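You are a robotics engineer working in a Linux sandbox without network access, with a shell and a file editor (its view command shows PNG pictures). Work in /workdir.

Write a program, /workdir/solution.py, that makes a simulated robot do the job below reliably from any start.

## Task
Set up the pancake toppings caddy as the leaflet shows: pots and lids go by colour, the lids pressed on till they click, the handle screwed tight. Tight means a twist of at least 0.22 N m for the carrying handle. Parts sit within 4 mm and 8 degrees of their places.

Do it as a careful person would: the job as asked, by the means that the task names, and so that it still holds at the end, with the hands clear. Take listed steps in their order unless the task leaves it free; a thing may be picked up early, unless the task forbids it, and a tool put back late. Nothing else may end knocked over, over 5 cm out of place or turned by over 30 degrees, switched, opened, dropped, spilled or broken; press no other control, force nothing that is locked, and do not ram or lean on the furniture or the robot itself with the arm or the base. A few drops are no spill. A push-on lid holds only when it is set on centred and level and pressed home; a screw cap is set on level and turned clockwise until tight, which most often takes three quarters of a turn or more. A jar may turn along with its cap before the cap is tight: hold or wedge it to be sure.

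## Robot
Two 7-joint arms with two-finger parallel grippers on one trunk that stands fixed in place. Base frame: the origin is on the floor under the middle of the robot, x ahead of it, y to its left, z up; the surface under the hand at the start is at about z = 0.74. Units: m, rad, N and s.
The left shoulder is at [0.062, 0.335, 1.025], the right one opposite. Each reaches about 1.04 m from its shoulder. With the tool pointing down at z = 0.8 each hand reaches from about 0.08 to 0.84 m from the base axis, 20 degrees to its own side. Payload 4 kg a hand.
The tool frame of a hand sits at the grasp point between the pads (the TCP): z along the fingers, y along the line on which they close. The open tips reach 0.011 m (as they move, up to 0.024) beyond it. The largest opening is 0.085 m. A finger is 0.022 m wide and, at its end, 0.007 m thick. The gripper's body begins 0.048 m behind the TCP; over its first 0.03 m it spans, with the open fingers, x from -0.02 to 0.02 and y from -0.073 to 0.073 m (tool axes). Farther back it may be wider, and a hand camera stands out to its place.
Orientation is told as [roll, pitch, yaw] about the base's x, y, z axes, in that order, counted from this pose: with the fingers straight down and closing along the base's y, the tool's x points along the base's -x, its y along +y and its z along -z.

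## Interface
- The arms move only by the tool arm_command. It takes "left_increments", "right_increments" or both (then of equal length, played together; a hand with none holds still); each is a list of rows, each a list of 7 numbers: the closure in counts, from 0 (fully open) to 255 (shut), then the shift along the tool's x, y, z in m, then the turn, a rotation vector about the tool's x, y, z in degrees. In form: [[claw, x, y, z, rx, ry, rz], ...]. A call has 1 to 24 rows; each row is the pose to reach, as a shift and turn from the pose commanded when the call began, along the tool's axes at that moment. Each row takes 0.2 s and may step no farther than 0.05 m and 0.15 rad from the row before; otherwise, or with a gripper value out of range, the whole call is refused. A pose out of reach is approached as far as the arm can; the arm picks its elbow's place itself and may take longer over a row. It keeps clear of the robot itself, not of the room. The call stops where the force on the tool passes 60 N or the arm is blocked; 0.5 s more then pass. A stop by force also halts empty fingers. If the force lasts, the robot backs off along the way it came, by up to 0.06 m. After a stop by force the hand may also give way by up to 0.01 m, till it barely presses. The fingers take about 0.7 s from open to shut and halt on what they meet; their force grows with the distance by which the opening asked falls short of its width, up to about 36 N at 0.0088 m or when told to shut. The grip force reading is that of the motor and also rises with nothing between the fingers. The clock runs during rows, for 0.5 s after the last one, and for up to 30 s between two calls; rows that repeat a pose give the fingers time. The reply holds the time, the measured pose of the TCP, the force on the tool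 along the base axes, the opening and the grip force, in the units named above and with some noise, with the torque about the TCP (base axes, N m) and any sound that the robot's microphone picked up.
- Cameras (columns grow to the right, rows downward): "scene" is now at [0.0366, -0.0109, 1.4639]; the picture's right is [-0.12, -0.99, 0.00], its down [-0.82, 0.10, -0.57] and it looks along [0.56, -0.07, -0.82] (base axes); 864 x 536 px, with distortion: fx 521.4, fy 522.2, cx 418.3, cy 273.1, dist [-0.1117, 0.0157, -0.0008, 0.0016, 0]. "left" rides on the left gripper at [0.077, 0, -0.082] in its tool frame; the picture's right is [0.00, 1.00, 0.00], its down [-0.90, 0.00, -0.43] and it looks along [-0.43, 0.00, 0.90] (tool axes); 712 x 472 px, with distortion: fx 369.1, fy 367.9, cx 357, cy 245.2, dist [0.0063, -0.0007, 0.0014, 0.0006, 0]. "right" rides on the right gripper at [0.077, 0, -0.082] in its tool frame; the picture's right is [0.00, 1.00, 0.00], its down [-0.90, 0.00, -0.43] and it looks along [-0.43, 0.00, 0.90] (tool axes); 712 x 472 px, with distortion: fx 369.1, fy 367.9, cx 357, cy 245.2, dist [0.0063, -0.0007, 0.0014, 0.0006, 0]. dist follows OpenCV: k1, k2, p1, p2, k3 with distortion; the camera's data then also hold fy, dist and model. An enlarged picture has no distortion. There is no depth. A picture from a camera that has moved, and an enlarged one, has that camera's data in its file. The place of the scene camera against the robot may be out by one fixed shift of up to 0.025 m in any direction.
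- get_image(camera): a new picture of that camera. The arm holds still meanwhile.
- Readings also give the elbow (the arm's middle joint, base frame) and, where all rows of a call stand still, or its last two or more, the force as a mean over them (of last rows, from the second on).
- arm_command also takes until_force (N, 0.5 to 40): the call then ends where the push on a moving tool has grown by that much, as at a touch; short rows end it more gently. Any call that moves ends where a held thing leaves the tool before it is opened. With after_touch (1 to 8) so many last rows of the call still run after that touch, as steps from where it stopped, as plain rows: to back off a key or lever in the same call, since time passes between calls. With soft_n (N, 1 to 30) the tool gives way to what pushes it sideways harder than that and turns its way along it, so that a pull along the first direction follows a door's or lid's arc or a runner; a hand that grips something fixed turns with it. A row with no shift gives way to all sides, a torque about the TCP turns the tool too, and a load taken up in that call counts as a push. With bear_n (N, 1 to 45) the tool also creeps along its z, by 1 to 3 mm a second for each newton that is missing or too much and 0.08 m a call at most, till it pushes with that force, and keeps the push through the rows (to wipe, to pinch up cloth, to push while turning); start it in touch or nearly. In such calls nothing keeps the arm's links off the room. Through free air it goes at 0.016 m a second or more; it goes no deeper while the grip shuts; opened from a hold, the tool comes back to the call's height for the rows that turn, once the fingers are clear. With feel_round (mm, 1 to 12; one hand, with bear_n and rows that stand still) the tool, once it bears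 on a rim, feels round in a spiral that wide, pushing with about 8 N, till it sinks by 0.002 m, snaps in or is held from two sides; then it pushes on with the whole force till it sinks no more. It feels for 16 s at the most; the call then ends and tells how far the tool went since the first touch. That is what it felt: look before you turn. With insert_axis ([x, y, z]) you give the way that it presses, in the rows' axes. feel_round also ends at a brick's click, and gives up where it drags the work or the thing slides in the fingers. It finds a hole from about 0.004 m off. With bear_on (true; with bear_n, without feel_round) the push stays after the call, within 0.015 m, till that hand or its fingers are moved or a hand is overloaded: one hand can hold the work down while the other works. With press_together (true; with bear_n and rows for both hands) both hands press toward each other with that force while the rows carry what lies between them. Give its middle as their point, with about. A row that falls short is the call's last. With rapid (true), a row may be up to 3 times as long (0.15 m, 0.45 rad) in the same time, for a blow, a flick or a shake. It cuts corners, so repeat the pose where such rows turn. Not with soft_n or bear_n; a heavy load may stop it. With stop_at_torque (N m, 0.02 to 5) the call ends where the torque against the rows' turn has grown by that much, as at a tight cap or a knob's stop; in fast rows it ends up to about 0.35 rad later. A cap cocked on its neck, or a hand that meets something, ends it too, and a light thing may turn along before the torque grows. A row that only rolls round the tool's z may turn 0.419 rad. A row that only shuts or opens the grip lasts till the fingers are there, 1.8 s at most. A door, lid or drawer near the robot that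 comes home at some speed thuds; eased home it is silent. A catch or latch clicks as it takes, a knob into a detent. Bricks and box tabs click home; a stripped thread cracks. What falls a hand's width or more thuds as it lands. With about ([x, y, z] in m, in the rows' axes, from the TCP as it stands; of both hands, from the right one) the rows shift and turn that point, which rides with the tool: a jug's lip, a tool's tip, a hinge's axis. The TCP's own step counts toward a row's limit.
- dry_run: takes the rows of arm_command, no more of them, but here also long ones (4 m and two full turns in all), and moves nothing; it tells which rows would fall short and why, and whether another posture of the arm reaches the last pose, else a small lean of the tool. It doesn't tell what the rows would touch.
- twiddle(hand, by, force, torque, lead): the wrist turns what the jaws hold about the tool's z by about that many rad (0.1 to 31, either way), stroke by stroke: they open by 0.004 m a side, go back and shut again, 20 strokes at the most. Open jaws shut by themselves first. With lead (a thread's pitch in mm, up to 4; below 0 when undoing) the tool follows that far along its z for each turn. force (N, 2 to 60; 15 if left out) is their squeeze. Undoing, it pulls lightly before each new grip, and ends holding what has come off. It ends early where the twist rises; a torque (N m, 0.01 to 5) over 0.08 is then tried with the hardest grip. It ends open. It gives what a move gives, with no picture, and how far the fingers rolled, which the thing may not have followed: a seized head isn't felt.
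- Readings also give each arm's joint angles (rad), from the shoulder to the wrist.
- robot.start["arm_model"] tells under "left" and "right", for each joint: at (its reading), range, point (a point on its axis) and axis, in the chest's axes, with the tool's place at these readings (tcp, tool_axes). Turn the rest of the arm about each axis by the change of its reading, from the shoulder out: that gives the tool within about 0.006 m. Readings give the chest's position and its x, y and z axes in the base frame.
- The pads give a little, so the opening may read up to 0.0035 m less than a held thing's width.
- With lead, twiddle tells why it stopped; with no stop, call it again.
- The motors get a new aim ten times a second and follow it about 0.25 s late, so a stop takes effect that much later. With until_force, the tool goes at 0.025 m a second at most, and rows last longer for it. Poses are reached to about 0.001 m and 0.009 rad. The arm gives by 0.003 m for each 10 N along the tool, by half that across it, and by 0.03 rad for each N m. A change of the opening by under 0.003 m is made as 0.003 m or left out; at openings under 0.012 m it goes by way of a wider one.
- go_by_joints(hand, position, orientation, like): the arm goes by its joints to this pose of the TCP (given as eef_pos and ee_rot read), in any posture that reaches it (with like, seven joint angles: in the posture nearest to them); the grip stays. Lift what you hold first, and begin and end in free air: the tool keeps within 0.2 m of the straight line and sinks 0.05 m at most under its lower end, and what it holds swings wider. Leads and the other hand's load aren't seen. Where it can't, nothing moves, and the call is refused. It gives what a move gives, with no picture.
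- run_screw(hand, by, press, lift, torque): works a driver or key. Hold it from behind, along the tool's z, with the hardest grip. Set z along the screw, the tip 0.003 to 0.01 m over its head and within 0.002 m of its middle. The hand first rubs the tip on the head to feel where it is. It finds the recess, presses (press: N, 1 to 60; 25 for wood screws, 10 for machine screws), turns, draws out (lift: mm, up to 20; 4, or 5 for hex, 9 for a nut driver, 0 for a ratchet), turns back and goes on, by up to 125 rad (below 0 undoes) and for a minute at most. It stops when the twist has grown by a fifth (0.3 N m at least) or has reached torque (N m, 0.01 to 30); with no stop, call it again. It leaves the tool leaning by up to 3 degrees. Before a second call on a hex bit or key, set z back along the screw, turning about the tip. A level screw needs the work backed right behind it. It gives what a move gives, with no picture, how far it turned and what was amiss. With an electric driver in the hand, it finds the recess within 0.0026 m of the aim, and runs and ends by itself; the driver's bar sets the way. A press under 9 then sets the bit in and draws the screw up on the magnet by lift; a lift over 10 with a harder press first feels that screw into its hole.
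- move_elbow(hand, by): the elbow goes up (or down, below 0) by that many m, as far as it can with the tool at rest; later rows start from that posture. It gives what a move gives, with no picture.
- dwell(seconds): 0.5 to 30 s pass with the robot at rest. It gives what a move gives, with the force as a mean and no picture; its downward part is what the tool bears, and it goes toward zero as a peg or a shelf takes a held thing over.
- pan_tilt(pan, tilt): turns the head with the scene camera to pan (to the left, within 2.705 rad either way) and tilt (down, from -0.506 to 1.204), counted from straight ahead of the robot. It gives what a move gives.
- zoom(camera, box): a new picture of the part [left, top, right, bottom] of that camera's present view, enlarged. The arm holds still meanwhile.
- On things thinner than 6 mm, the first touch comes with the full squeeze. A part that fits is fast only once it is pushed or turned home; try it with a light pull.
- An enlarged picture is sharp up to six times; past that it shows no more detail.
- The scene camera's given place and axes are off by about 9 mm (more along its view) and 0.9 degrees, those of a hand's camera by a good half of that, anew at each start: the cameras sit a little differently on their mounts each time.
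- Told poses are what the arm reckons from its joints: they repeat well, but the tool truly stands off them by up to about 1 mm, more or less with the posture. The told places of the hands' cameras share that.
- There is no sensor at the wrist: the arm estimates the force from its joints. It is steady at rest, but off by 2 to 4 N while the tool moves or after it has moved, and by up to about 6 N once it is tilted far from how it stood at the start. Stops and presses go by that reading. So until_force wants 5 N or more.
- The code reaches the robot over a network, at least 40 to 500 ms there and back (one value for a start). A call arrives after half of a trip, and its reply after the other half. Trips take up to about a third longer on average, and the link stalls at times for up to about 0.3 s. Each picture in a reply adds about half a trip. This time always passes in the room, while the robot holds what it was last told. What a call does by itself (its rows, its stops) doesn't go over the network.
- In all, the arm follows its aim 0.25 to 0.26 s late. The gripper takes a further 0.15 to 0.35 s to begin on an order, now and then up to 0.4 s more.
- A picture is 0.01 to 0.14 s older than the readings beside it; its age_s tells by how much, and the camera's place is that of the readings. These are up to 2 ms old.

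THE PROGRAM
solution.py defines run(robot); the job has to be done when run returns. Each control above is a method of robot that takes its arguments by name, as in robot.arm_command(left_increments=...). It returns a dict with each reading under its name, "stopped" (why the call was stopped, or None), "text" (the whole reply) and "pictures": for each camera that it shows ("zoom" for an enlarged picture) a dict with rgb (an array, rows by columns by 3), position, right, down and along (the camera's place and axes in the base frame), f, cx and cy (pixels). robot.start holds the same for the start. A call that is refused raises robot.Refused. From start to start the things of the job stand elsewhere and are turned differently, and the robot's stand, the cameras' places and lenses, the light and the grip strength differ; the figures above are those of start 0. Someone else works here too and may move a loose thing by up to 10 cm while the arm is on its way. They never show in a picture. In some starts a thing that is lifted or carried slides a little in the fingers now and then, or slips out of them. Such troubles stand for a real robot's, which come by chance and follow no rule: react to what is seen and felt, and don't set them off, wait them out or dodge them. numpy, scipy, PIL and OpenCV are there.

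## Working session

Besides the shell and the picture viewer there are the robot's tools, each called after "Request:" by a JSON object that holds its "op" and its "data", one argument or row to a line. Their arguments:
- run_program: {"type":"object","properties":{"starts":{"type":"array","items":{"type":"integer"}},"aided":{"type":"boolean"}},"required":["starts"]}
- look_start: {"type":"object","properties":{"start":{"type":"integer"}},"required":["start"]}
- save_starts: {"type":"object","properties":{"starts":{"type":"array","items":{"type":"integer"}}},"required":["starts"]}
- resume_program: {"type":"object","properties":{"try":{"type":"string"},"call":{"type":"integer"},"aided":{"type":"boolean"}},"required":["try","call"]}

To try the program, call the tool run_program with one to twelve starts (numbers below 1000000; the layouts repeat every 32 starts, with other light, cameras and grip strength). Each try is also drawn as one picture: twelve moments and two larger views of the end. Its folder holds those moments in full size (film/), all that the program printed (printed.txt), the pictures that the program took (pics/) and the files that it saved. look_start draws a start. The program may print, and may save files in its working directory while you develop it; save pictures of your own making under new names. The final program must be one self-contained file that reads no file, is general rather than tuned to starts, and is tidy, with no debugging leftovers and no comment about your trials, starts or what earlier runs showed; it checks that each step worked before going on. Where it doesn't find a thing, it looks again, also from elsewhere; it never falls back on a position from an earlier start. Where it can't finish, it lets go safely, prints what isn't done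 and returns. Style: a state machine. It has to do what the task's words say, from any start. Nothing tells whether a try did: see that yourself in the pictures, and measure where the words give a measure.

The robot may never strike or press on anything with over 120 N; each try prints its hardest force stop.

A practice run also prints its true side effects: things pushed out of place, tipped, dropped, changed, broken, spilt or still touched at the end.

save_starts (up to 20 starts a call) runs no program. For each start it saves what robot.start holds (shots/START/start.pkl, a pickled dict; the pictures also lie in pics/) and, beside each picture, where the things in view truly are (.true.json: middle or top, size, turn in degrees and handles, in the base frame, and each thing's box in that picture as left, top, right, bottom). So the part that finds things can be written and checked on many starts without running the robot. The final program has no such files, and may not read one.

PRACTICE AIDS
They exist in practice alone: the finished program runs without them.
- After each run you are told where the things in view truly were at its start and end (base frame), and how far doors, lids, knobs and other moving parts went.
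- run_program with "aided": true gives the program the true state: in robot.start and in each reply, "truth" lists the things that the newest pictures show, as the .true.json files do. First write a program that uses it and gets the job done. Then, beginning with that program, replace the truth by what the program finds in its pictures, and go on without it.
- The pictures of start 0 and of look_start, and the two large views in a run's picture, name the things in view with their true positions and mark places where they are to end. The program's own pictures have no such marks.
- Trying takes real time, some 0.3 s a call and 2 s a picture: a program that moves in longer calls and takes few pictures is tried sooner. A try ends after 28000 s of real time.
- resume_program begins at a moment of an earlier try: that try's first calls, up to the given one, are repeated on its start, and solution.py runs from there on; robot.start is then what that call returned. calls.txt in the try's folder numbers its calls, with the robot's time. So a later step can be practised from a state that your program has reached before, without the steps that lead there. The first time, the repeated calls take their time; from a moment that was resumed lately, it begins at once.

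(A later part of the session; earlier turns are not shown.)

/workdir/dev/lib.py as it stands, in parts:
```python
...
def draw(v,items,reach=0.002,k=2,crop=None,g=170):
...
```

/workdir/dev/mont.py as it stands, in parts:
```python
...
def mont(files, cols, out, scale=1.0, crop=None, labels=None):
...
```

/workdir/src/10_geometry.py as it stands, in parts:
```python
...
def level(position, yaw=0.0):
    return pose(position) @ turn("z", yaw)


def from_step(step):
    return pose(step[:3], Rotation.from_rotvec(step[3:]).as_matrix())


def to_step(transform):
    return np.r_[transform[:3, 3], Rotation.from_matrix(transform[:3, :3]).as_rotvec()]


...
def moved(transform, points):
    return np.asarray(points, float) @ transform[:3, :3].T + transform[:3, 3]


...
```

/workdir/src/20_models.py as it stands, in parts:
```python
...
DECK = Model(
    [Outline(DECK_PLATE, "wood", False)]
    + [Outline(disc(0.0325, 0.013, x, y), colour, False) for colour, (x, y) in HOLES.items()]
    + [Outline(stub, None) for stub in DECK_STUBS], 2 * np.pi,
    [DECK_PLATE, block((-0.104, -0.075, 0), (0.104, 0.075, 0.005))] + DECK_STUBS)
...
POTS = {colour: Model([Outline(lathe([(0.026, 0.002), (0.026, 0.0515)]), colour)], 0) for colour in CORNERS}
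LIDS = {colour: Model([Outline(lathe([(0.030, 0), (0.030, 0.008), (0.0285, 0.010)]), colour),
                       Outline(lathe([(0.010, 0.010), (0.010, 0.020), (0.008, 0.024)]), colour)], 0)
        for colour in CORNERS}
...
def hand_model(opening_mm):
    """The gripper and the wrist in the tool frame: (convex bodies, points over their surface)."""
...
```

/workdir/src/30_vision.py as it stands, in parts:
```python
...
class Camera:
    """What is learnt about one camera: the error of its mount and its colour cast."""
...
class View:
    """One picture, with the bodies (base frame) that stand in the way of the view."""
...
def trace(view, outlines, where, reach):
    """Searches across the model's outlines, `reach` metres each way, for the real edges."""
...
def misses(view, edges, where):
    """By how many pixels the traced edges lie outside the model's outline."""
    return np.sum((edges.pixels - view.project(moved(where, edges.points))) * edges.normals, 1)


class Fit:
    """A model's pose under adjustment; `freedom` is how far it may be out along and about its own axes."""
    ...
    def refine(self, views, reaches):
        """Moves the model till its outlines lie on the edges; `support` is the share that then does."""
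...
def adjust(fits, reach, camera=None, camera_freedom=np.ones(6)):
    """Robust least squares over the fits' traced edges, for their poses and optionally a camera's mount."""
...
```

```bash
cd /workdir && ls runs/009_start6 runs/009_start6/* | head -80; cat runs/009_start6/printed.txt; ls runs/005_start1 runs/005_start1/pics; cat shots/0/pics/000_scene.true.json | head -60; ls shots/0 shots/0/pics
```

```text
runs/009_start6/calls.txt
runs/009_start6/data.pkl
runs/009_start6/film.png
runs/009_start6/printed.txt
runs/009_start6/solution.py

runs/009_start6:
calls.txt
data.pkl
film
film.png
pics
printed.txt
solution.py

runs/009_start6/film:
00_0s.png
01_12s.png
02_25s.png
03_44s.png
04_57s.png
05_74s.png
06_87s.png
07_99s.png
08_110s.png
09_136s.png
10_154s.png
11_165s.png

runs/009_start6/pics:
000_left.json
000_left.png
000_right.json
000_right.png
000_scene.json
000_scene.png
010_left.json
010_left.png
013_left.json
013_left.png
015_left.json
015_left.png
018_left.json
018_left.png
020_left.json
020_left.png
023_left.json
023_left.png
027_right.json
027_right.png
029_right.json
029_right.png
032_right.json
032_right.png
034_right.json
034_right.png
037_right.json
037_right.png
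039_right.json
039_right.png
042_right.json
042_right.png
046_left.json
046_left.png
055_left.json
055_left.png
057_left.json
057_left.png
062_left.json
062_left.png
067_left.json
067_left.png
071_right.json
071_right.png
081_right.json
081_right.png
083_right.json
083_right.png
090_right.json
090_right.png
[-1.141  0.035 -0.593  1.655  0.019  1.454  2.115] 9.9
[-1.169  0.044 -0.625  1.651  0.023  1.459  2.117] 16.4
mount [-0.0035 -0.0012  0.0001 -0.0066  0.0022 -0.0062]
    [ 0.009   0.3349 -0.2215] 6
mount [-0.0031 -0.0005 -0.0038  0.0002  0.0057  0.0036]
    [-1.3556  0.9322 -0.1756] 6
    [-2.0225 -4.3424  0.1147] 6
    [-4.6739 -1.0465  0.4383] 6
    [  7.1833 -10.1787  -1.0089] 6
    [-0.2035 -1.2102  1.4462] 6
    [-2.1868  2.4103  2.9215] 6
    [0.0951 0.5092 1.2184] 6
    [ 1.9419 -1.2095  0.8175] 6
cooler [-0.0734 -0.3102  1.8668 -0.     -0.      5.8682] sup 0.58 102
pack [ 0.2092  0.0769 -0.6316  0.     -0.     -5.8573] sup 0.98 194
  err [ 0.5728 -0.6009 -0.1024 -0.      0.      0.939 ]
  gripped t 81.8 [0.7259 0.1286 0.7636] F [-0.6 -1.4 -0.1] gap 0.054 27.4 q7 1.234
pack gripped [  0.5209   0.1931   0.1718  -2.2665 -11.0402  -3.7234] sup 0.96 110
  lifted t 83.8 [0.725  0.129  0.8634] F [0.  0.1 2. ] gap 0.054 27.4 q7 1.244
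pack lifted [  0.5691   0.6248   0.3223  -6.0319 -13.7579  -6.8949] sup 0.96 110
  err [-0.2154 -0.1055 -0.1016  0.0022  2.     -2.1949]
pack hover [ 0.1866  0.4329  0.2841  1.7351 -1.4651 -4.9839] sup 0.99 114
  hover t 88.3 [0.5966 0.0062 0.7962] F [-1.7 -1.2  0.8] gap 0.054 27.3 q7 0.812
  STOP stopped in row 9 (left hand): the force on the tool changed by as much as was asked; the commanded pose now lies on the row's line, as far along as the tool got
  down t 91.2 [0.5967 0.0059 0.7786] F [-1.  -0.5  1.4] gap 0.054 27.2 q7 0.81
  seat err [ 0.2271 -0.1464  2.5667 -2.     -0.0003  2.1949]
  open t 92.7 [0.5967 0.0059 0.7786] F [-0.2 -0.7  2.3] gap 0.0611 0.1 q7 0.805
pack placed [ 0.6806  0.2764  1.4706 -0.     -0.     -2.575 ] sup 0.97 190
  STOP the arm fell short
pack [-1.4165  1.1485  0.8809 -0.     -0.      0.5354] sup 0.98 127
  err [-0.0484 -0.1012  0.11   -2.0033 -1.9967 -3.2629]
  gripped t 113.7 [ 0.7334 -0.1118  0.7653] F [ 1.1  0.1 -0.1] gap 0.054 27.4 q7 1.208
pack gripped [-0.5389 -0.7869  2.1677  2.8533 10.3692 -4.5163] sup 1.00 114
  lifted t 115.6 [ 0.7328 -0.1118  0.8647] F [ 0.1 -0.7 -3.2] gap 0.054 27.3 q7 1.227
pack lifted [-0.1797 -1.8035  1.7734 11.1674  3.0974 -2.2281] sup 1.00 117
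  err [-0.5864 -0.2867  0.2866 -1.0016  2.004  -1.5826]
pack hover [ -0.8491   0.2724   2.8421 -11.1185   3.7168  -3.5885] sup 0.94 107
  hover t 122.4 [ 0.5076 -0.0756  0.796 ] F [-0.2  0.9 -1.4] gap 0.054 27.6 q7 1.031
  STOP stopped in row 8 (right hand): the force on the tool changed by as much as was asked; the commanded pose now lies on the row's line, as far along as the tool got
  down t 125.0 [ 0.508  -0.0748  0.7795] F [-0.2  0.6  0.5] gap 0.054 27.5 q7 1.045
  seat err [ 0.2121  0.1858  3.2803  2.004  -0.9919  1.5886]
  open t 126.5 [ 0.508  -0.0748  0.7795] F [-0.4  0.4  0.4] gap 0.0611 0.1 q7 1.045
pack placed [-0.8651  0.0853  6.0063 -0.      0.      1.04  ] sup 0.92 178
cooler [ 0.2305  0.9585 -1.0475  0.      0.     -4.7344] sup 0.54 93
deck [ 0.5111  0.1005 -0.5031  0.      0.     -1.6699] sup 1.00 458
  err [ 0.6551  0.0454 -0.7349 -0.0001  2.      0.1265]
  gripped t 148.0 [0.4869 0.2498 0.7786] F [-1.7  0.4  3.8] gap 0.0192 0.0 q7 1.271
deck gripped [ -1.884    0.1521  -2.0301 -38.0358  35.1142 -12.5326] sup 0.02 8
  lifted t 150.3 [0.4865 0.2501 0.8891] F [ 0.  -0.7  2.1] gap 0.0192 0.1 q7 1.321
deck lifted [  1.917    0.1051  -0.0567  -0.9755   5.626  -22.4359] sup 0.00 2
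  err [ 0.0363 -0.2927 -0.0775  7.0037 -6.9911  2.5448]
deck hover [ 2.1942 -2.8058 -0.3984 38.5137  9.7502 26.0874] sup 0.02 10
  hover t 157.2 [ 0.5528 -0.033   0.872 ] F [0.1 0.5 1. ] gap 0.0192 0.0 q7 -0.375
  down t 161.8 [ 0.5525 -0.0334  0.8209] F [-0.6 -0.6  2.8] gap 0.0192 0.1 q7 -0.365
  seat err [ 0.2204  0.2909 -6.0224  5.3733  0.3576  0.4647]
  open t 163.3 [ 0.5525 -0.0333  0.8209] F [-0.6 -0.7  2.7] gap 0.0352 0.0 q7 -0.365
deck placed [-0.0005 -0.2561  0.1607 -0.      0.     92.7925] sup 0.05 21
runs/005_start1:
calls.txt
film
film.png
pics
printed.txt
scene.pkl
solution.py

runs/005_start1/pics:
000_left.json
000_left.png
000_right.json
000_right.png
000_scene.json
000_scene.png
005_scene.json
005_scene.png
006_zoom.json
006_zoom.png
{"time_s": 0.0, "things": [{"name": "marble cooler", "centre": [0.544, -0.046, 0.783], "size": [0.23, 0.172, 0.086], "yaw": 0.0, "tilt": 0, "foot_top_z": [0.74, 0.826], "box": [341, 193, 460, 329]}, {"name": "ice pack", "centre": [0.734, 0.028, 0.748], "size": [0.054, 0.13, 0.017], "yaw": -2.0, "tilt": 0, "foot_top_z": [0.74, 0.757], "box": [313, 170, 384, 199]}, {"name": "ice pack", "centre": [0.741, -0.14, 0.748], "size": [0.054, 0.13, 0.017], "yaw": -2.0, "tilt": 0, "foot_top_z": [0.74, 0.757], "box": [401, 161, 473, 190]}, {"name": "sour cream pot", "centre": [0.73, -0.348, 0.766], "size": [0.052, 0.052, 0.052], "yaw": -145.0, "tilt": 0, "foot_top_z": [0.74, 0.792], "box": [530, 145, 563, 184]}, {"name": "apple sauce pot", "centre": [0.524, -0.201, 0.766], "size": [0.052, 0.052, 0.052], "yaw": -114.0, "tilt": 0, "foot_top_z": [0.74, 0.792], "box": [476, 236, 511, 280]}, {"name": "chives pot", "centre": [0.625, -0.26, 0.766], "size": [0.052, 0.052, 0.052], "yaw": -74.0, "tilt": 0, "foot_top_z": [0.74, 0.792], "box": [497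, 189, 531, 229]}, {"name": "cranberry pot", "centre": [0.631, -0.348, 0.766], "size": [0.052, 0.052, 0.052], "yaw": 116.0, "tilt": 0, "foot_top_z": [0.74, 0.792], "box": [543, 183, 578, 223]}, {"name": "caddy deck", "centre": [0.466, 0.157, 0.754], "size": [0.23, 0.172, 0.029], "yaw": 178.0, "tilt": 0, "foot_top_z": [0.74, 0.769], "box": [208, 252, 330, 390]}, {"name": "topping spoon", "centre": [0.739, 0.376, 0.809], "size": [0.024, 0.011, 0.122], "yaw": -94.0, "tilt": 0, "foot_top_z": [0.748, 0.87], "box": [133, 150, 164, 194]}, {"name": "topping spoon", "centre": [0.736, 0.326, 0.809], "size": [0.024, 0.011, 0.122], "yaw": -94.0, "tilt": 0, "foot_top_z": [0.748, 0.87], "box": [161, 149, 191, 193]}, {"name": "topping spoon", "centre": [0.733, 0.276, 0.809], "size": [0.024, 0.011, 0.122], "yaw": -94.0, "tilt": 0, "foot_top_z": [0.748, 0.87], "box": [190, 147, 217, 191]}, {"name": "topping spoon", "centre": [0.73, 0.226, 0.809], "size": [0.024, 0.011, 0.122], "yaw": -94.0, "tilt": 0, "foot_top_z": [0.748, 0.87], "box": [219, 146, 236, 185]}, {"name": "blue pot lid", "centre": [0.723, -0.444, 0.752], "size": [0.06, 0.06, 0.024], "yaw": -70.0, "tilt": 0, "foot_top_z": [0.74, 0.764], "box": [577, 160, 608, 184]}, {"name": "yellow pot lid", "centre": [0.339, -0.32, 0.752], "size": [0.06, 0.06, 0.024], "yaw": 121.0, "tilt": 0, "foot_top_z": [0.74, 0.764], "box": [571, 340, 612, 378]}, {"name": "green pot lid", "centre": [0.552, -0.468, 0.752], "size": [0.06, 0.06, 0.024], "yaw": 172.0, "tilt": 0, "foot_top_z": [0.74, 0.764], "box": [617, 225, 651, 255]}, {"name": "red pot lid", "centre": [0.505, -0.291, 0.752], "size": [0.06, 0.06, 0.024], "yaw": 77.0, "tilt": 0, "foot_top_z": [0.74, 0.764], "box": [528, 254, 563, 286]}]}shots/0:
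pics
start.pkl

shots/0/pics:
000_left.json
000_left.png
000_left.true.json
000_right.json
000_right.png
000_right.true.json
000_scene.json
000_scene.png
000_scene.true.json
```

View /workdir/start0/pics/000_scene.png

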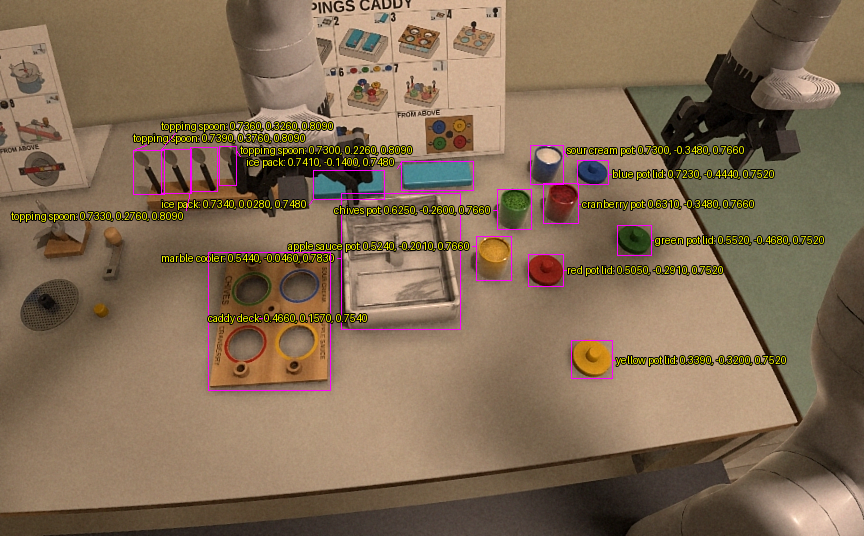

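```bash
cd /workdir && cat dev/mont.py && python3 dev/mont.py /tmp/m1.png 2 1.0 runs/005_start{1,2,3,4,5,6}/pics/005_scene.png && python3 dev/mont.py /tmp/m2.png 4 0.6 runs/005_start{1,2,3,4,5,6,7,8}/pics/006_zoom.png runs/006_start{9,10,11,12,13,14,15,0}/pics/*_zoom.png; ls runs/006_start9/pics runs/003_start0/pics runs/004_start0/pics
```

```text
import sys, cv2, numpy as np
def mont(files, cols, out, scale=1.0, crop=None, labels=None):
    ims=[]
    for i,f in enumerate(files):
        im=cv2.imread(f) if isinstance(f,str) else f
        if crop: im=im[crop[1]:crop[3],crop[0]:crop[2]]
        im=cv2.resize(im,None,fx=scale,fy=scale,interpolation=cv2.INTER_AREA if scale<1 else cv2.INTER_CUBIC)
        t = labels[i] if labels else (f[-28:] if isinstance(f,str) else str(i))
        cv2.putText(im,t,(3,14),0,0.45,(0,255,255),1)
        ims.append(im)
    h=max(i.shape[0] for i in ims); w=max(i.shape[1] for i in ims)
    rows=(len(ims)+cols-1)//cols
    M=np.zeros((rows*h,cols*w,3),np.uint8)
    for k,im in enumerate(ims): M[k//cols*h:k//cols*h+im.shape[0],k%cols*w:k%cols*w+im.shape[1]]=im
    cv2.imwrite(out,M)
if __name__=='__main__':
    mont(sys.argv[4:],int(sys.argv[2]),sys.argv[1],float(sys.argv[3]))
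runs/003_start0/pics:
000_left.json
000_left.png
000_right.json
000_right.png
000_scene.json
000_scene.png
004_scene.json
004_scene.png
006_scene.json
006_scene.png
007_zoom.json
007_zoom.png
009_scene.json
009_scene.png

runs/004_start0/pics:
000_left.json
000_left.png
000_right.json
000_right.png
000_scene.json
000_scene.png
005_scene.json
005_scene.png
006_zoom.json
006_zoom.png
007_zoom.json
007_zoom.png
008_zoom.json
008_zoom.png
009_zoom.json
009_zoom.png
010_zoom.json
010_zoom.png
011_zoom.json
011_zoom.png
012_zoom.json
012_zoom.png
013_zoom.json
013_zoom.png
018_left.json
018_left.png
023_left.json
023_left.png
028_left.json
028_left.png
033_left.json
033_left.png
037_left.json
037_left.png

runs/006_start9/pics:
000_left.json
000_left.png
000_right.json
000_right.png
000_scene.json
000_scene.png
005_scene.json
005_scene.png
006_zoom.json
006_zoom.png
```

View /tmp/m1.png

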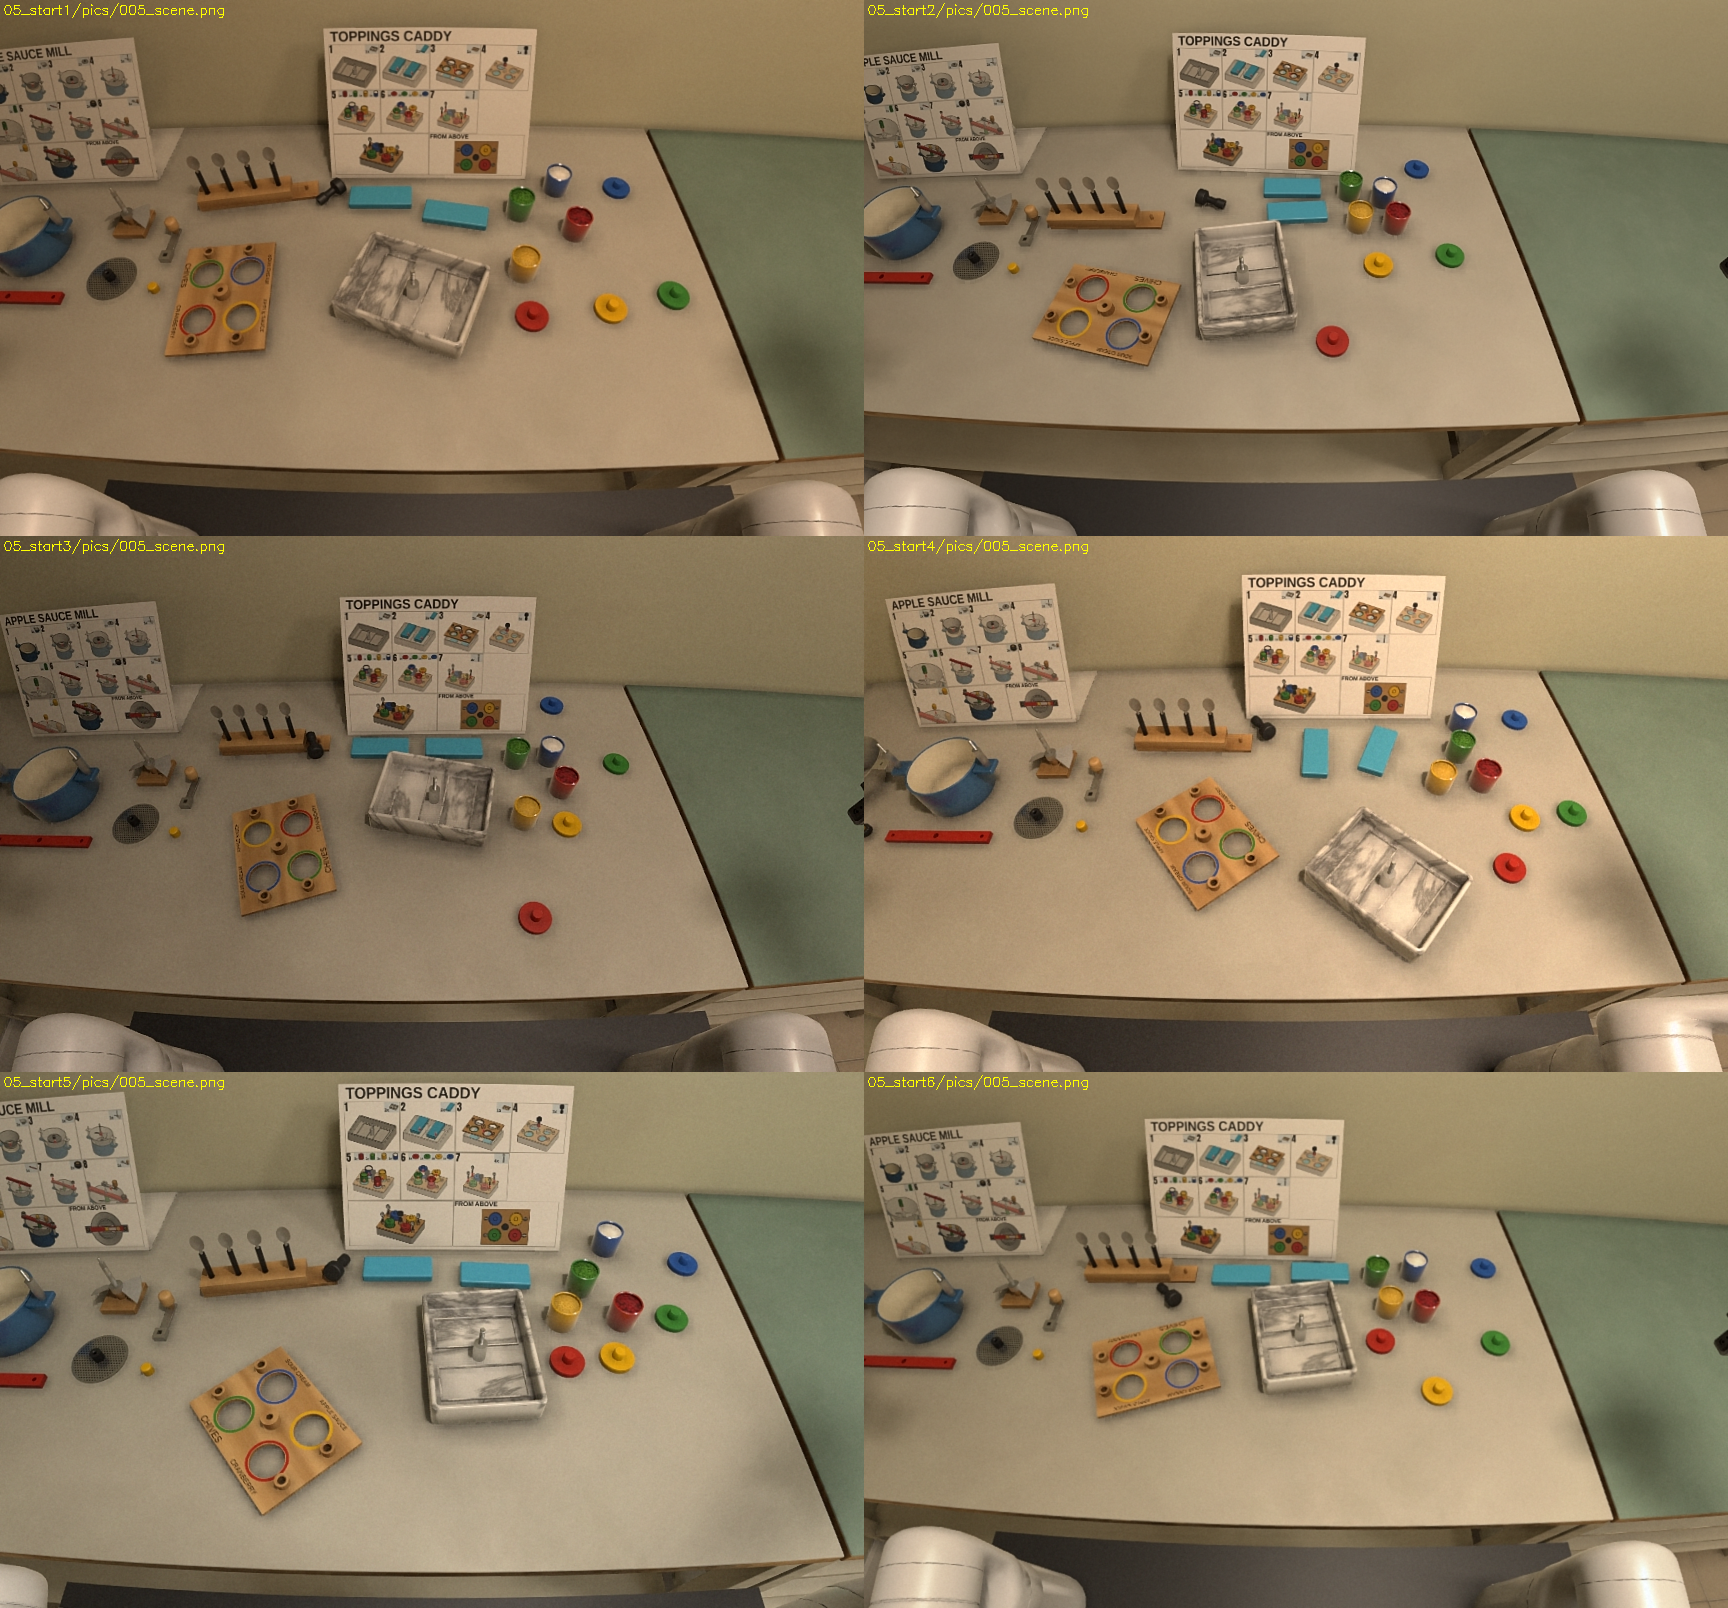

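View /tmp/m2.png

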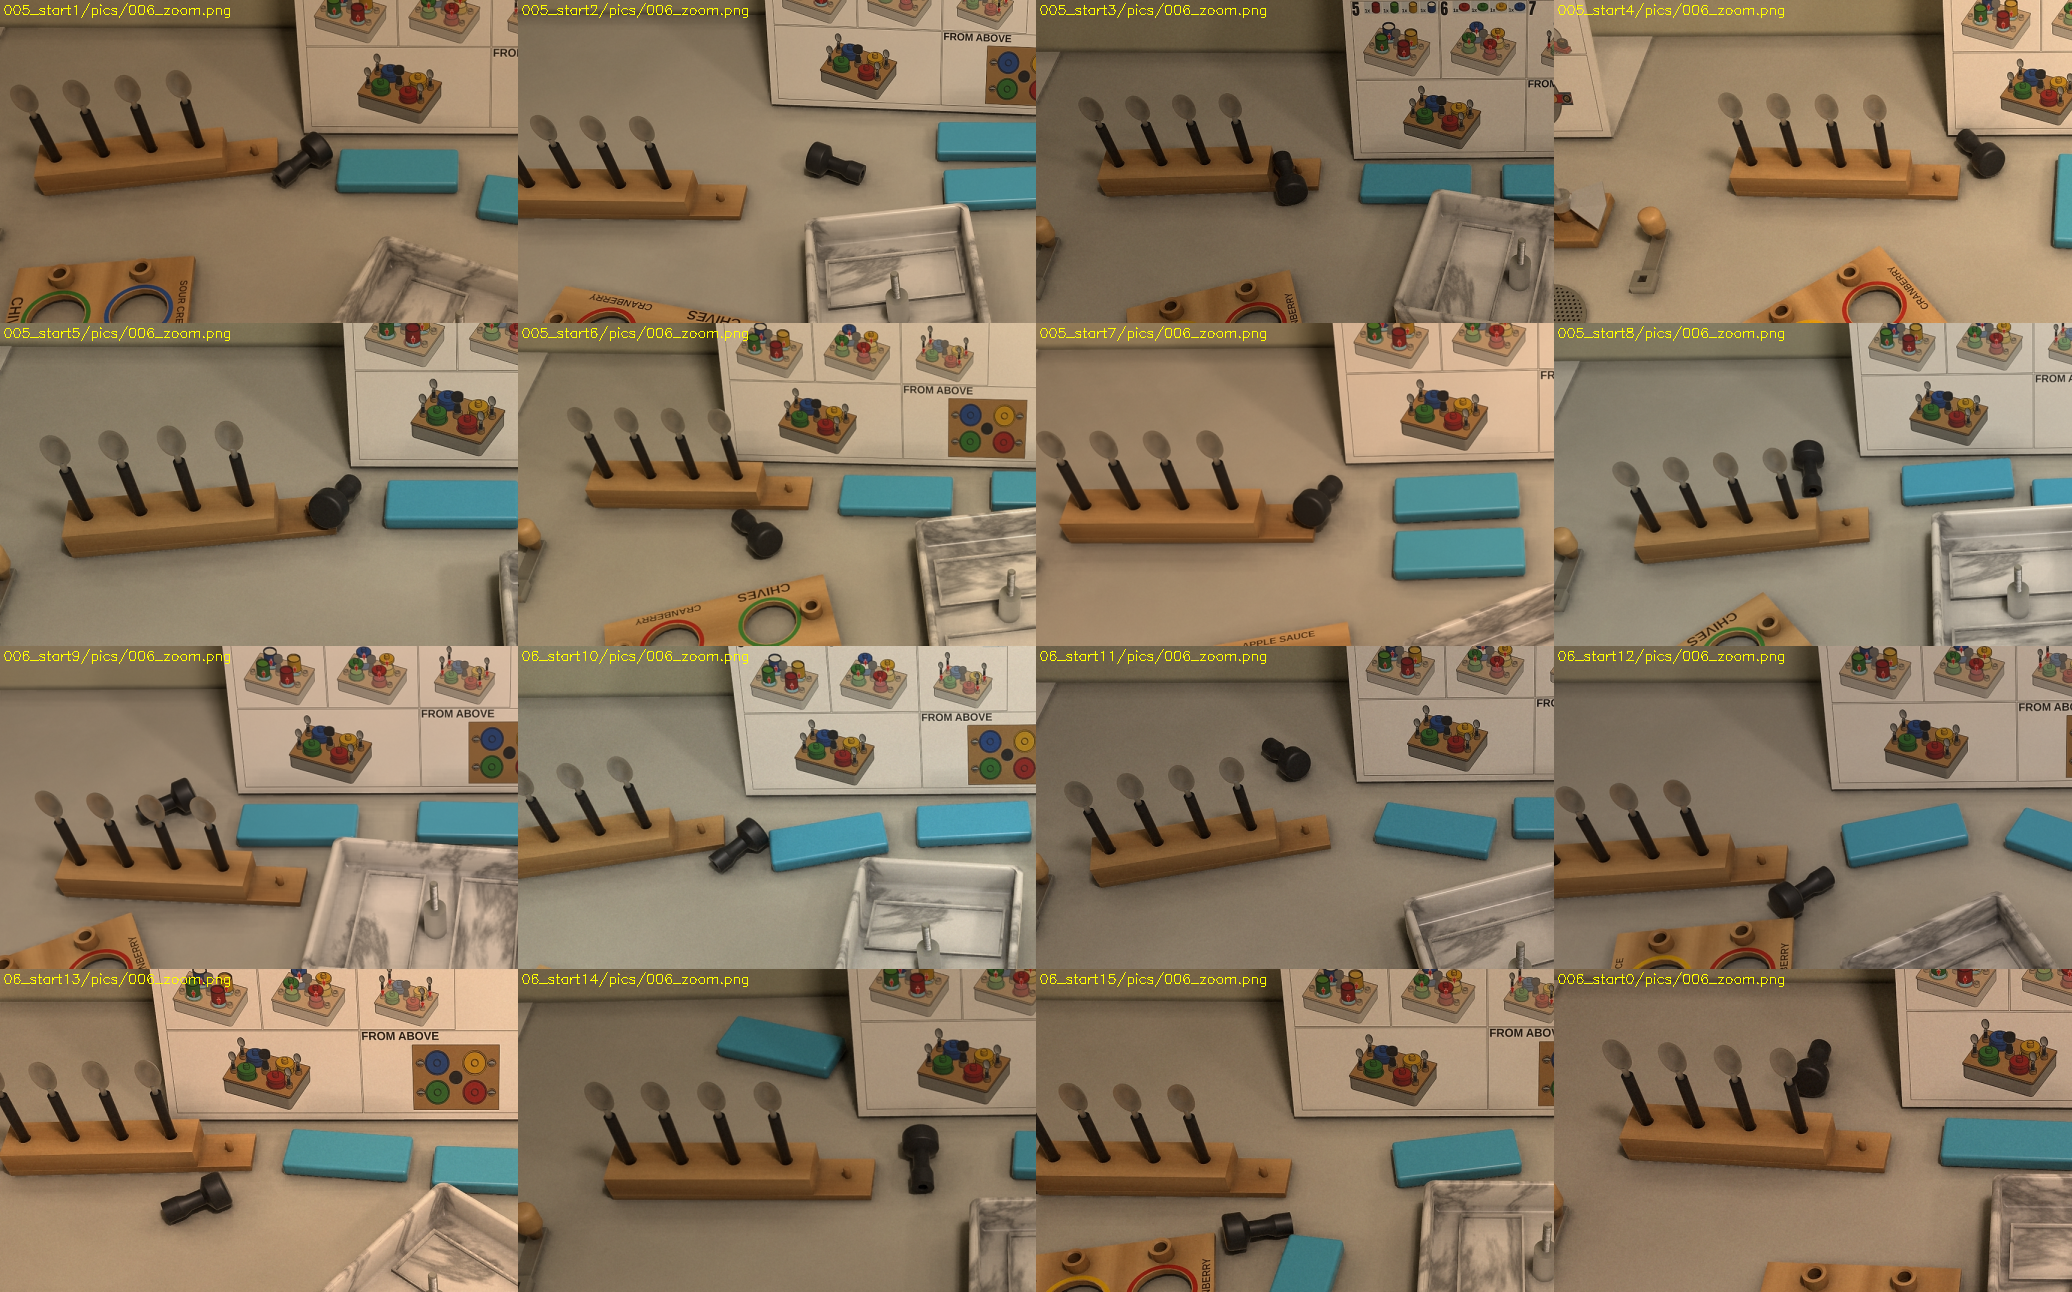

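```bash
cd /workdir && cat > dev/t6.py <<'EOF'
exec(open('/workdir/dev/lib.py').read())
D=pickle.load(open('runs/009_start6/data.pkl','rb'))
S=pickle.load(open('shots/6/start.pkl','rb'))
tr=pickle.load(open('runs/005_start6/scene.pkl','rb'))
print(type(tr), tr.keys() if isinstance(tr,dict) else len(tr))
truth={}
for t in tr['truth']: truth.setdefault(t['name'],[]).append(level(t['centre'][:2]+[t['foot_top_z'][0]],np.radians(t['yaw'])))
cam=Camera(S['pictures']['right'])
R=[d for d in D if d['hand']=='right' and d['tag']=='cal']
V=[View(d['pic'],cam,[moved(d['tool'],b) for b in hand_model(round(d['gap']*1000))[0]][:6]) for d in R]
names={'red':'cranberry','green':'chives','yellow':'apple sauce','blue':'sour cream'}
th=[(LIDS[c],truth[c+' pot lid'][0]) for c in names]+[(POTS[c],truth[n+' pot'][0]) for c,n in names.items()]
cam.mount_error=[d for d in D if d['hand']=='right'][-1]['mount']
mont([draw(v,[(m.outlines,w) for m,w in th],0.006,k=1) for v in V],3,'/tmp/m1.png')
EOF
python3 dev/t6.py
```

```text
<class 'dict'> dict_keys(['stopped', 'text', 'taken', 'truth', 'pictures'])
```

View /tmp/m1.png

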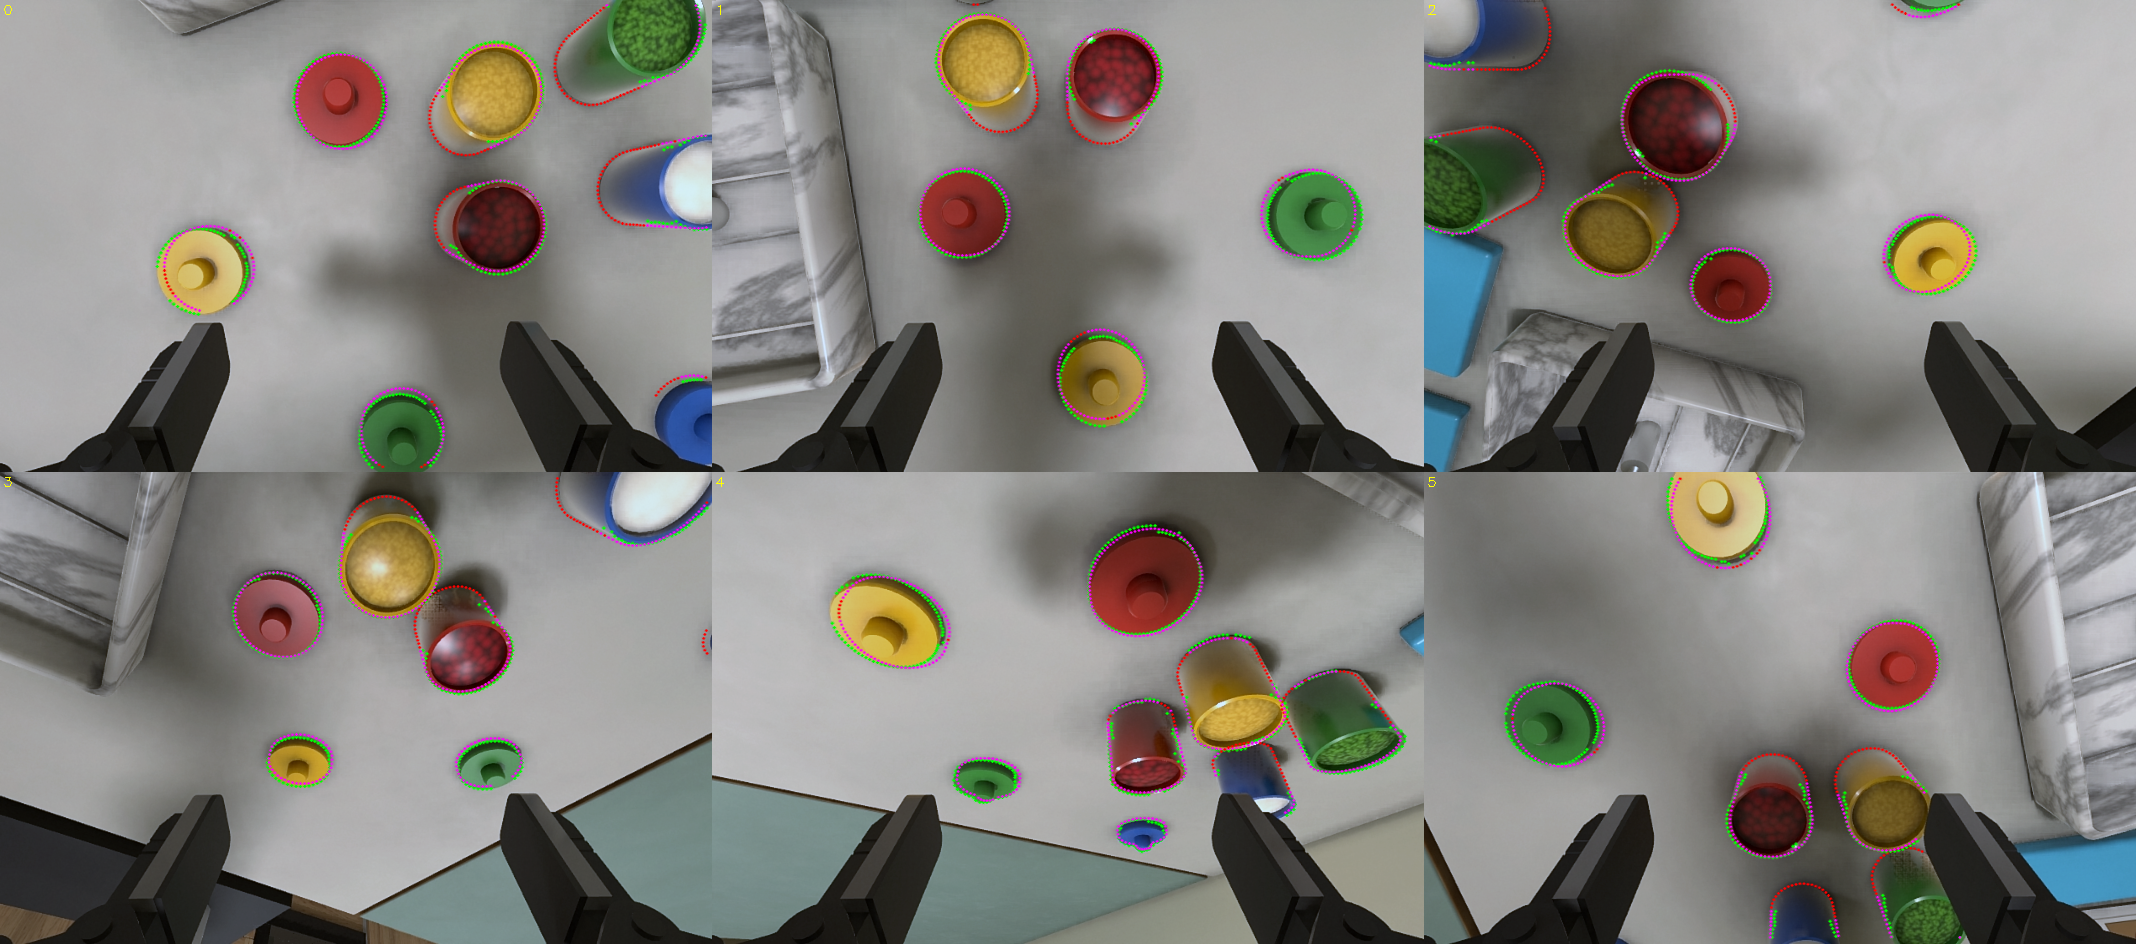

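```bash
cd /workdir && cat >> dev/t6.py <<'EOF'
print({k:v for k,v in R[0]['pic'].items() if k!='rgb'})
print({k:v for k,v in S['pictures']['right'].items() if k!='rgb'})
def calib(things,zfree=0.004):
    cam.mount_error=np.eye(4)
    fits=[]
    for m,w in things:
        f=Fit(m.outlines,w,np.array([.02,.02,zfree,0,0,.1*(m.period>0)]))
        for v in V:
            g=Fit(m.outlines,w,np.array([.02,.02,.003,0,0,.1*(m.period>0)])).refine([v],(.015,.008,.004,.002))
            print('%.2f/%d'%(g.support,g.matched),(g.where-w)[:3,3].round(4)*1000,end=' ')
            if g.support>0.4 and g.matched>20: f.traces+=g.traces
        print()
        fits.append(f)
    for it in range(4):
        adjust(fits,0.01 if it==0 else 0.002,cam,np.array([.005]*3+[.01]*3))
        print('mount',to_step(cam.mount_error),[(f.where-f.guess)[:3,3].round(4)*1000 for f in fits])
        for f in fits: f.traces=[(v,trace(v,f.outlines,f.where,.002)) for v in V]
    return fits
fits=calib(th[:4])
mont([draw(v,[(f.outlines,f.where) for f in fits],0.002,k=1) for v in V],3,'/tmp/m1.png')
EOF
python3 dev/t6.py
```

```text
<class 'dict'> dict_keys(['stopped', 'text', 'taken', 'truth', 'pictures'])
{'position': array([ 0.5508, -0.2696,  0.9992]), 'right': array([ 0.984 , -0.1782, -0.0004]), 'down': array([-0.1773, -0.9791,  0.0999]), 'along': array([-0.0181, -0.0982, -0.995 ]), 'f': 369.1, 'cx': 357.0, 'cy': 245.2, 'fy': 367.9, 'dist': array([ 0.0063, -0.0007,  0.0014,  0.0006,  0.    ]), 'model': 'radial', 'age_s': 0.024}
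{'position': array([ 0.3798, -0.2944,  1.1011]), 'right': array([-0.0019,  1.    , -0.0006]), 'down': array([0.9038, 0.0019, 0.4279]), 'along': array([ 0.4279,  0.0003, -0.9038]), 'f': 369.1, 'cx': 357.0, 'cy': 245.2, 'fy': 367.9, 'dist': array([ 0.0063, -0.0007,  0.0014,  0.0006,  0.    ]), 'model': 'radial', 'age_s': 0.024}
1.00/72 [-0.5  0.5 -4.6] 1.00/68 [-2.2 -0.1 -4.9] 0.95/56 [-3.4  1.4 -2.3] 0.94/63 [-2.1 -2.1 -1.9] 0.94/81 [ 1.9 -1.4 -2.7] 1.00/70 [ 0.3  2.6 -5. ] 
0.90/45 [-0.1 -4.6 -2.3] 0.92/65 [-2.1 -5.2 -3.8] 0.92/11 [-2.8 -2.3  0. ] 0.97/37 [-2.2 -4.7 -1.1] 0.98/41 [ 0.4 -5.  -0.3] 0.94/64 [-0.1 -2.2 -1.3] 
0.88/52 [-3.2 -2.3 -1.7] 0.97/67 [-5.5 -3.2 -3.9] 0.94/60 [-6.  -0.4 -2.4] 0.98/43 [-4.3 -3.2 -0.5] 0.94/74 [-1.3 -2.  -0. ] 0.93/51 [-3.4  0.1 -1.5] 
0.93/13 [ 1.5 -2.9  0. ] 0.00/0 [0. 0. 0.] 0.00/0 [0. 0. 0.] 0.00/0 [0. 0. 0.] 0.89/31 [ 5.2 -7.4 -0.8] 0.08/1 [ 0.9 -0.9  0. ] 
mount [-0.0031 -0.0004 -0.0046 -0.0002  0.0059  0.0022] [array([-1.5,  1.2, -0. ]), array([-1.8, -4.5,  0.7]), array([-5. , -1.3,  0.6]), array([ 6.8, -8.8, -0.2])]
mount [-0.0032 -0.0004 -0.0046 -0.0002  0.006   0.0024] [array([-1.5,  1.2, -0. ]), array([-1.8, -4.7,  0.4]), array([-5. , -1.3,  0.6]), array([  8.2, -10.6,  -1. ])]
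mount [-0.0031 -0.0004 -0.0046 -0.0003  0.0059  0.0027] [array([-1.5,  1.2, -0. ]), array([-1.9, -4.7,  0.4]), array([-5.1, -1.3,  0.6]), array([  9.9, -12. ,  -1.8])]
mount [-0.0031 -0.0004 -0.0046 -0.0003  0.0059  0.0027] [array([-1.5,  1.2, -0. ]), array([-1.9, -4.7,  0.4]), array([-5. , -1.2,  0.6]), array([ 10.5, -12.1,  -1.9])]
```

```bash
cd /workdir && cat > dev/t7.py <<'EOF'
exec(open('/workdir/dev/lib.py').read())
for s in range(16):
    S=pickle.load(open(f'shots/{s}/start.pkl','rb')); print(s,[(k,p['f'],p['cx'],p['cy'],p['dist'][0]) for k,p in S['pictures'].items()])
names={'red':'cranberry','green':'chives','yellow':'apple sauce','blue':'sour cream'}
D=pickle.load(open('runs/009_start6/data.pkl','rb'))
S=pickle.load(open('shots/6/start.pkl','rb'))
tr=pickle.load(open('runs/005_start6/scene.pkl','rb'))
truth={}
for t in tr['truth']: truth.setdefault(t['name'],[]).append(level(t['centre'][:2]+[t['foot_top_z'][0]],np.radians(t['yaw'])))
for hand,th in (('right',[(LIDS[c],truth[c+' pot lid'][0]) for c in names]),('left',[(DECK,truth['caddy deck'][0])])):
    cam=Camera(S['pictures'][hand])
    R=[d for d in D if d['hand']==hand and d['tag']=='cal']
    V=[View(d['pic'],cam,[moved(d['tool'],b) for b in hand_model(round(d['gap']*1000))[0]][:6]) for d in R]
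    obs=[]
    for i,(m,w) in enumerate(th):
        for v in V:
            g=Fit(m.outlines,w,np.array([.02,.02,.01,0,0,.1*(m.period>0)])).refine([v],(.015,.008,.004,.002))
            if g.support>0.4 and g.matched>20: obs.append((i,v,g.traces[0][1]))
    f0=V[0].focal.copy(); c0=V[0].centre.copy(); d0=V[0].distortion.copy()
    for mode in ((0,0,0),(1,0,0),(1,1,0),(1,1,1)):
        def res(x):
            cam.mount_error=from_step(x[:6])
            for v in V: v.focal=f0*(1+x[6]*mode[0]); v.centre=c0+x[7:9]*370*mode[1]; v.distortion=d0+np.array([x[9]*mode[2],0,0,0,0])
            return np.concatenate([misses(v,e,th[i][1]@from_step(np.r_[x[10+4*i:13+4*i],0,0,x[13+4*i]*(th[i][0].period>0)]))[e.found] for i,v,e in obs]+[x*10])
        s=least_squares(res,np.zeros(10+4*len(th)),loss='soft_l1',f_scale=0.5,x_scale=0.001)
        print(hand,mode,'mad %.3f'%np.median(np.abs(s.fun)),s.x[:10],(s.x[10:].reshape(-1,4)*1000).round(1).tolist())
EOF
python3 dev/t7.py
```

```text
0 [('scene', 521.4, 418.3, 273.1, np.float64(-0.1117)), ('right', 369.1, 357.0, 245.2, np.float64(0.0063)), ('left', 369.1, 357.0, 245.2, np.float64(0.0063))]
1 [('scene', 470.2, 418.3, 273.1, np.float64(-0.1117)), ('right', 369.1, 357.0, 245.2, np.float64(0.0063)), ('left', 369.1, 357.0, 245.2, np.float64(0.0063))]
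2 [('scene', 436.9, 418.3, 273.1, np.float64(-0.1117)), ('right', 369.1, 357.0, 245.2, np.float64(0.0063)), ('left', 369.1, 357.0, 245.2, np.float64(0.0063))]
3 [('scene', 426.5, 418.3, 273.1, np.float64(-0.1117)), ('right', 369.1, 357.0, 245.2, np.float64(0.0063)), ('left', 369.1, 357.0, 245.2, np.float64(0.0063))]
4 [('scene', 446.8, 418.3, 273.1, np.float64(-0.1117)), ('right', 369.1, 357.0, 245.2, np.float64(0.0063)), ('left', 369.1, 357.0, 245.2, np.float64(0.0063))]
5 [('scene', 518.0, 418.3, 273.1, np.float64(-0.1117)), ('right', 369.1, 357.0, 245.2, np.float64(0.0063)), ('left', 369.1, 357.0, 245.2, np.float64(0.0063))]
6 [('scene', 437.8, 418.3, 273.1, np.float64(-0.1117)), ('right', 369.1, 357.0, 245.2, np.float64(0.0063)), ('left', 369.1, 357.0, 245.2, np.float64(0.0063))]
7 [('scene', 485.1, 418.3, 273.1, np.float64(-0.1117)), ('right', 369.1, 357.0, 245.2, np.float64(0.0063)), ('left', 369.1, 357.0, 245.2, np.float64(0.0063))]
8 [('scene', 442.8, 418.3, 273.1, np.float64(-0.1117)), ('right', 369.1, 357.0, 245.2, np.float64(0.0063)), ('left', 369.1, 357.0, 245.2, np.float64(0.0063))]
9 [('scene', 452.5, 418.3, 273.1, np.float64(-0.1117)), ('right', 369.1, 357.0, 245.2, np.float64(0.0063)), ('left', 369.1, 357.0, 245.2, np.float64(0.0063))]
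10 [('scene', 448.9, 418.3, 273.1, np.float64(-0.1117)), ('right', 369.1, 357.0, 245.2, np.float64(0.0063)), ('left', 369.1, 357.0, 245.2, np.float64(0.0063))]
11 [('scene', 445.2, 418.3, 273.1, np.float64(-0.1117)), ('right', 369.1, 357.0, 245.2, np.float64(0.0063)), ('left', 369.1, 357.0, 245.2, np.float64(0.0063))]
12 [('scene', 471.7, 418.3, 273.1, np.float64(-0.1117)), ('right', 369.1, 357.0, 245.2, np.float64(0.0063)), ('left', 369.1, 357.0, 245.2, np.float64(0.0063))]
13 [('scene', 485.3, 418.3, 273.1, np.float64(-0.1117)), ('right', 369.1, 357.0, 245.2, np.float64(0.0063)), ('left', 369.1, 357.0, 245.2, np.float64(0.0063))]
14 [('scene', 514.2, 418.3, 273.1, np.float64(-0.1117)), ('right', 369.1, 357.0, 245.2, np.float64(0.0063)), ('left', 369.1, 357.0, 245.2, np.float64(0.0063))]
15 [('scene', 480.9, 418.3, 273.1, np.float64(-0.1117)), ('right', 369.1, 357.0, 245.2, np.float64(0.0063)), ('left', 369.1, 357.0, 245.2, np.float64(0.0063))]
right (0, 0, 0) mad 0.307 [-0.0032 -0.0003 -0.0048  0.0002  0.0062  0.002  -0.     -0.      0.     -0.    ] [[-0.5, -2.0, 0.0, -0.0], [3.1, -4.0, 0.6, -0.0], [-4.5, -2.8, 0.6, 0.0], [-16.5, -13.8, -4.4, 0.0]]
right (1, 0, 0) mad 0.310 [-0.0032 -0.0005 -0.0063 -0.0005  0.006   0.0031  0.007   0.      0.     -0.    ] [[-0.5, -1.9, -0.1, 0.0], [2.8, -4.0, 0.5, 0.0], [-4.6, -2.7, 0.4, 0.0], [-18.0, -14.4, -5.4, 0.0]]
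right (1, 1, 0) mad 0.293 [-0.003  -0.0008 -0.0053  0.0029  0.0061  0.0032  0.0027  0.0009 -0.0047 -0.    ] [[-0.6, -1.9, -0.1, 0.0], [2.7, -4.0, 0.8, -0.0], [-4.6, -2.7, 0.5, 0.0], [-17.9, -14.0, -4.7, 0.0]]
right (1, 1, 1) mad 0.290 [-0.003  -0.0006 -0.0059  0.0033  0.0061  0.003   0.0036  0.0008 -0.0044  0.0032] [[-0.6, -1.9, -0.1, 0.0], [2.7, -4.0, 0.7, -0.0], [-4.6, -2.7, 0.5, 0.0], [-18.3, -14.4, -5.1, 0.0]]
left (0, 0, 0) mad 0.274 [-0.0036 -0.0012  0.0002 -0.0066  0.0026 -0.0069  0.      0.      0.      0.    ] [[0.3, -0.1, -0.2, -0.6]]
left (1, 0, 0) mad 0.273 [-0.0036 -0.0012 -0.0001 -0.0067  0.0026 -0.0069  0.0013 -0.      0.     -0.    ] [[0.3, -0.1, -0.2, -0.6]]
left (1, 1, 0) mad 0.274 [-0.0036 -0.0013  0.0001 -0.0055  0.0025 -0.0068  0.0003 -0.0002 -0.0017 -0.    ] [[0.3, -0.1, -0.2, -0.7]]
left (1, 1, 1) mad 0.272 [-0.0036 -0.0014  0.0002 -0.006   0.0025 -0.0067  0.0003 -0.0001 -0.0015 -0.0019] [[0.3, -0.1, -0.2, -0.9]]
```

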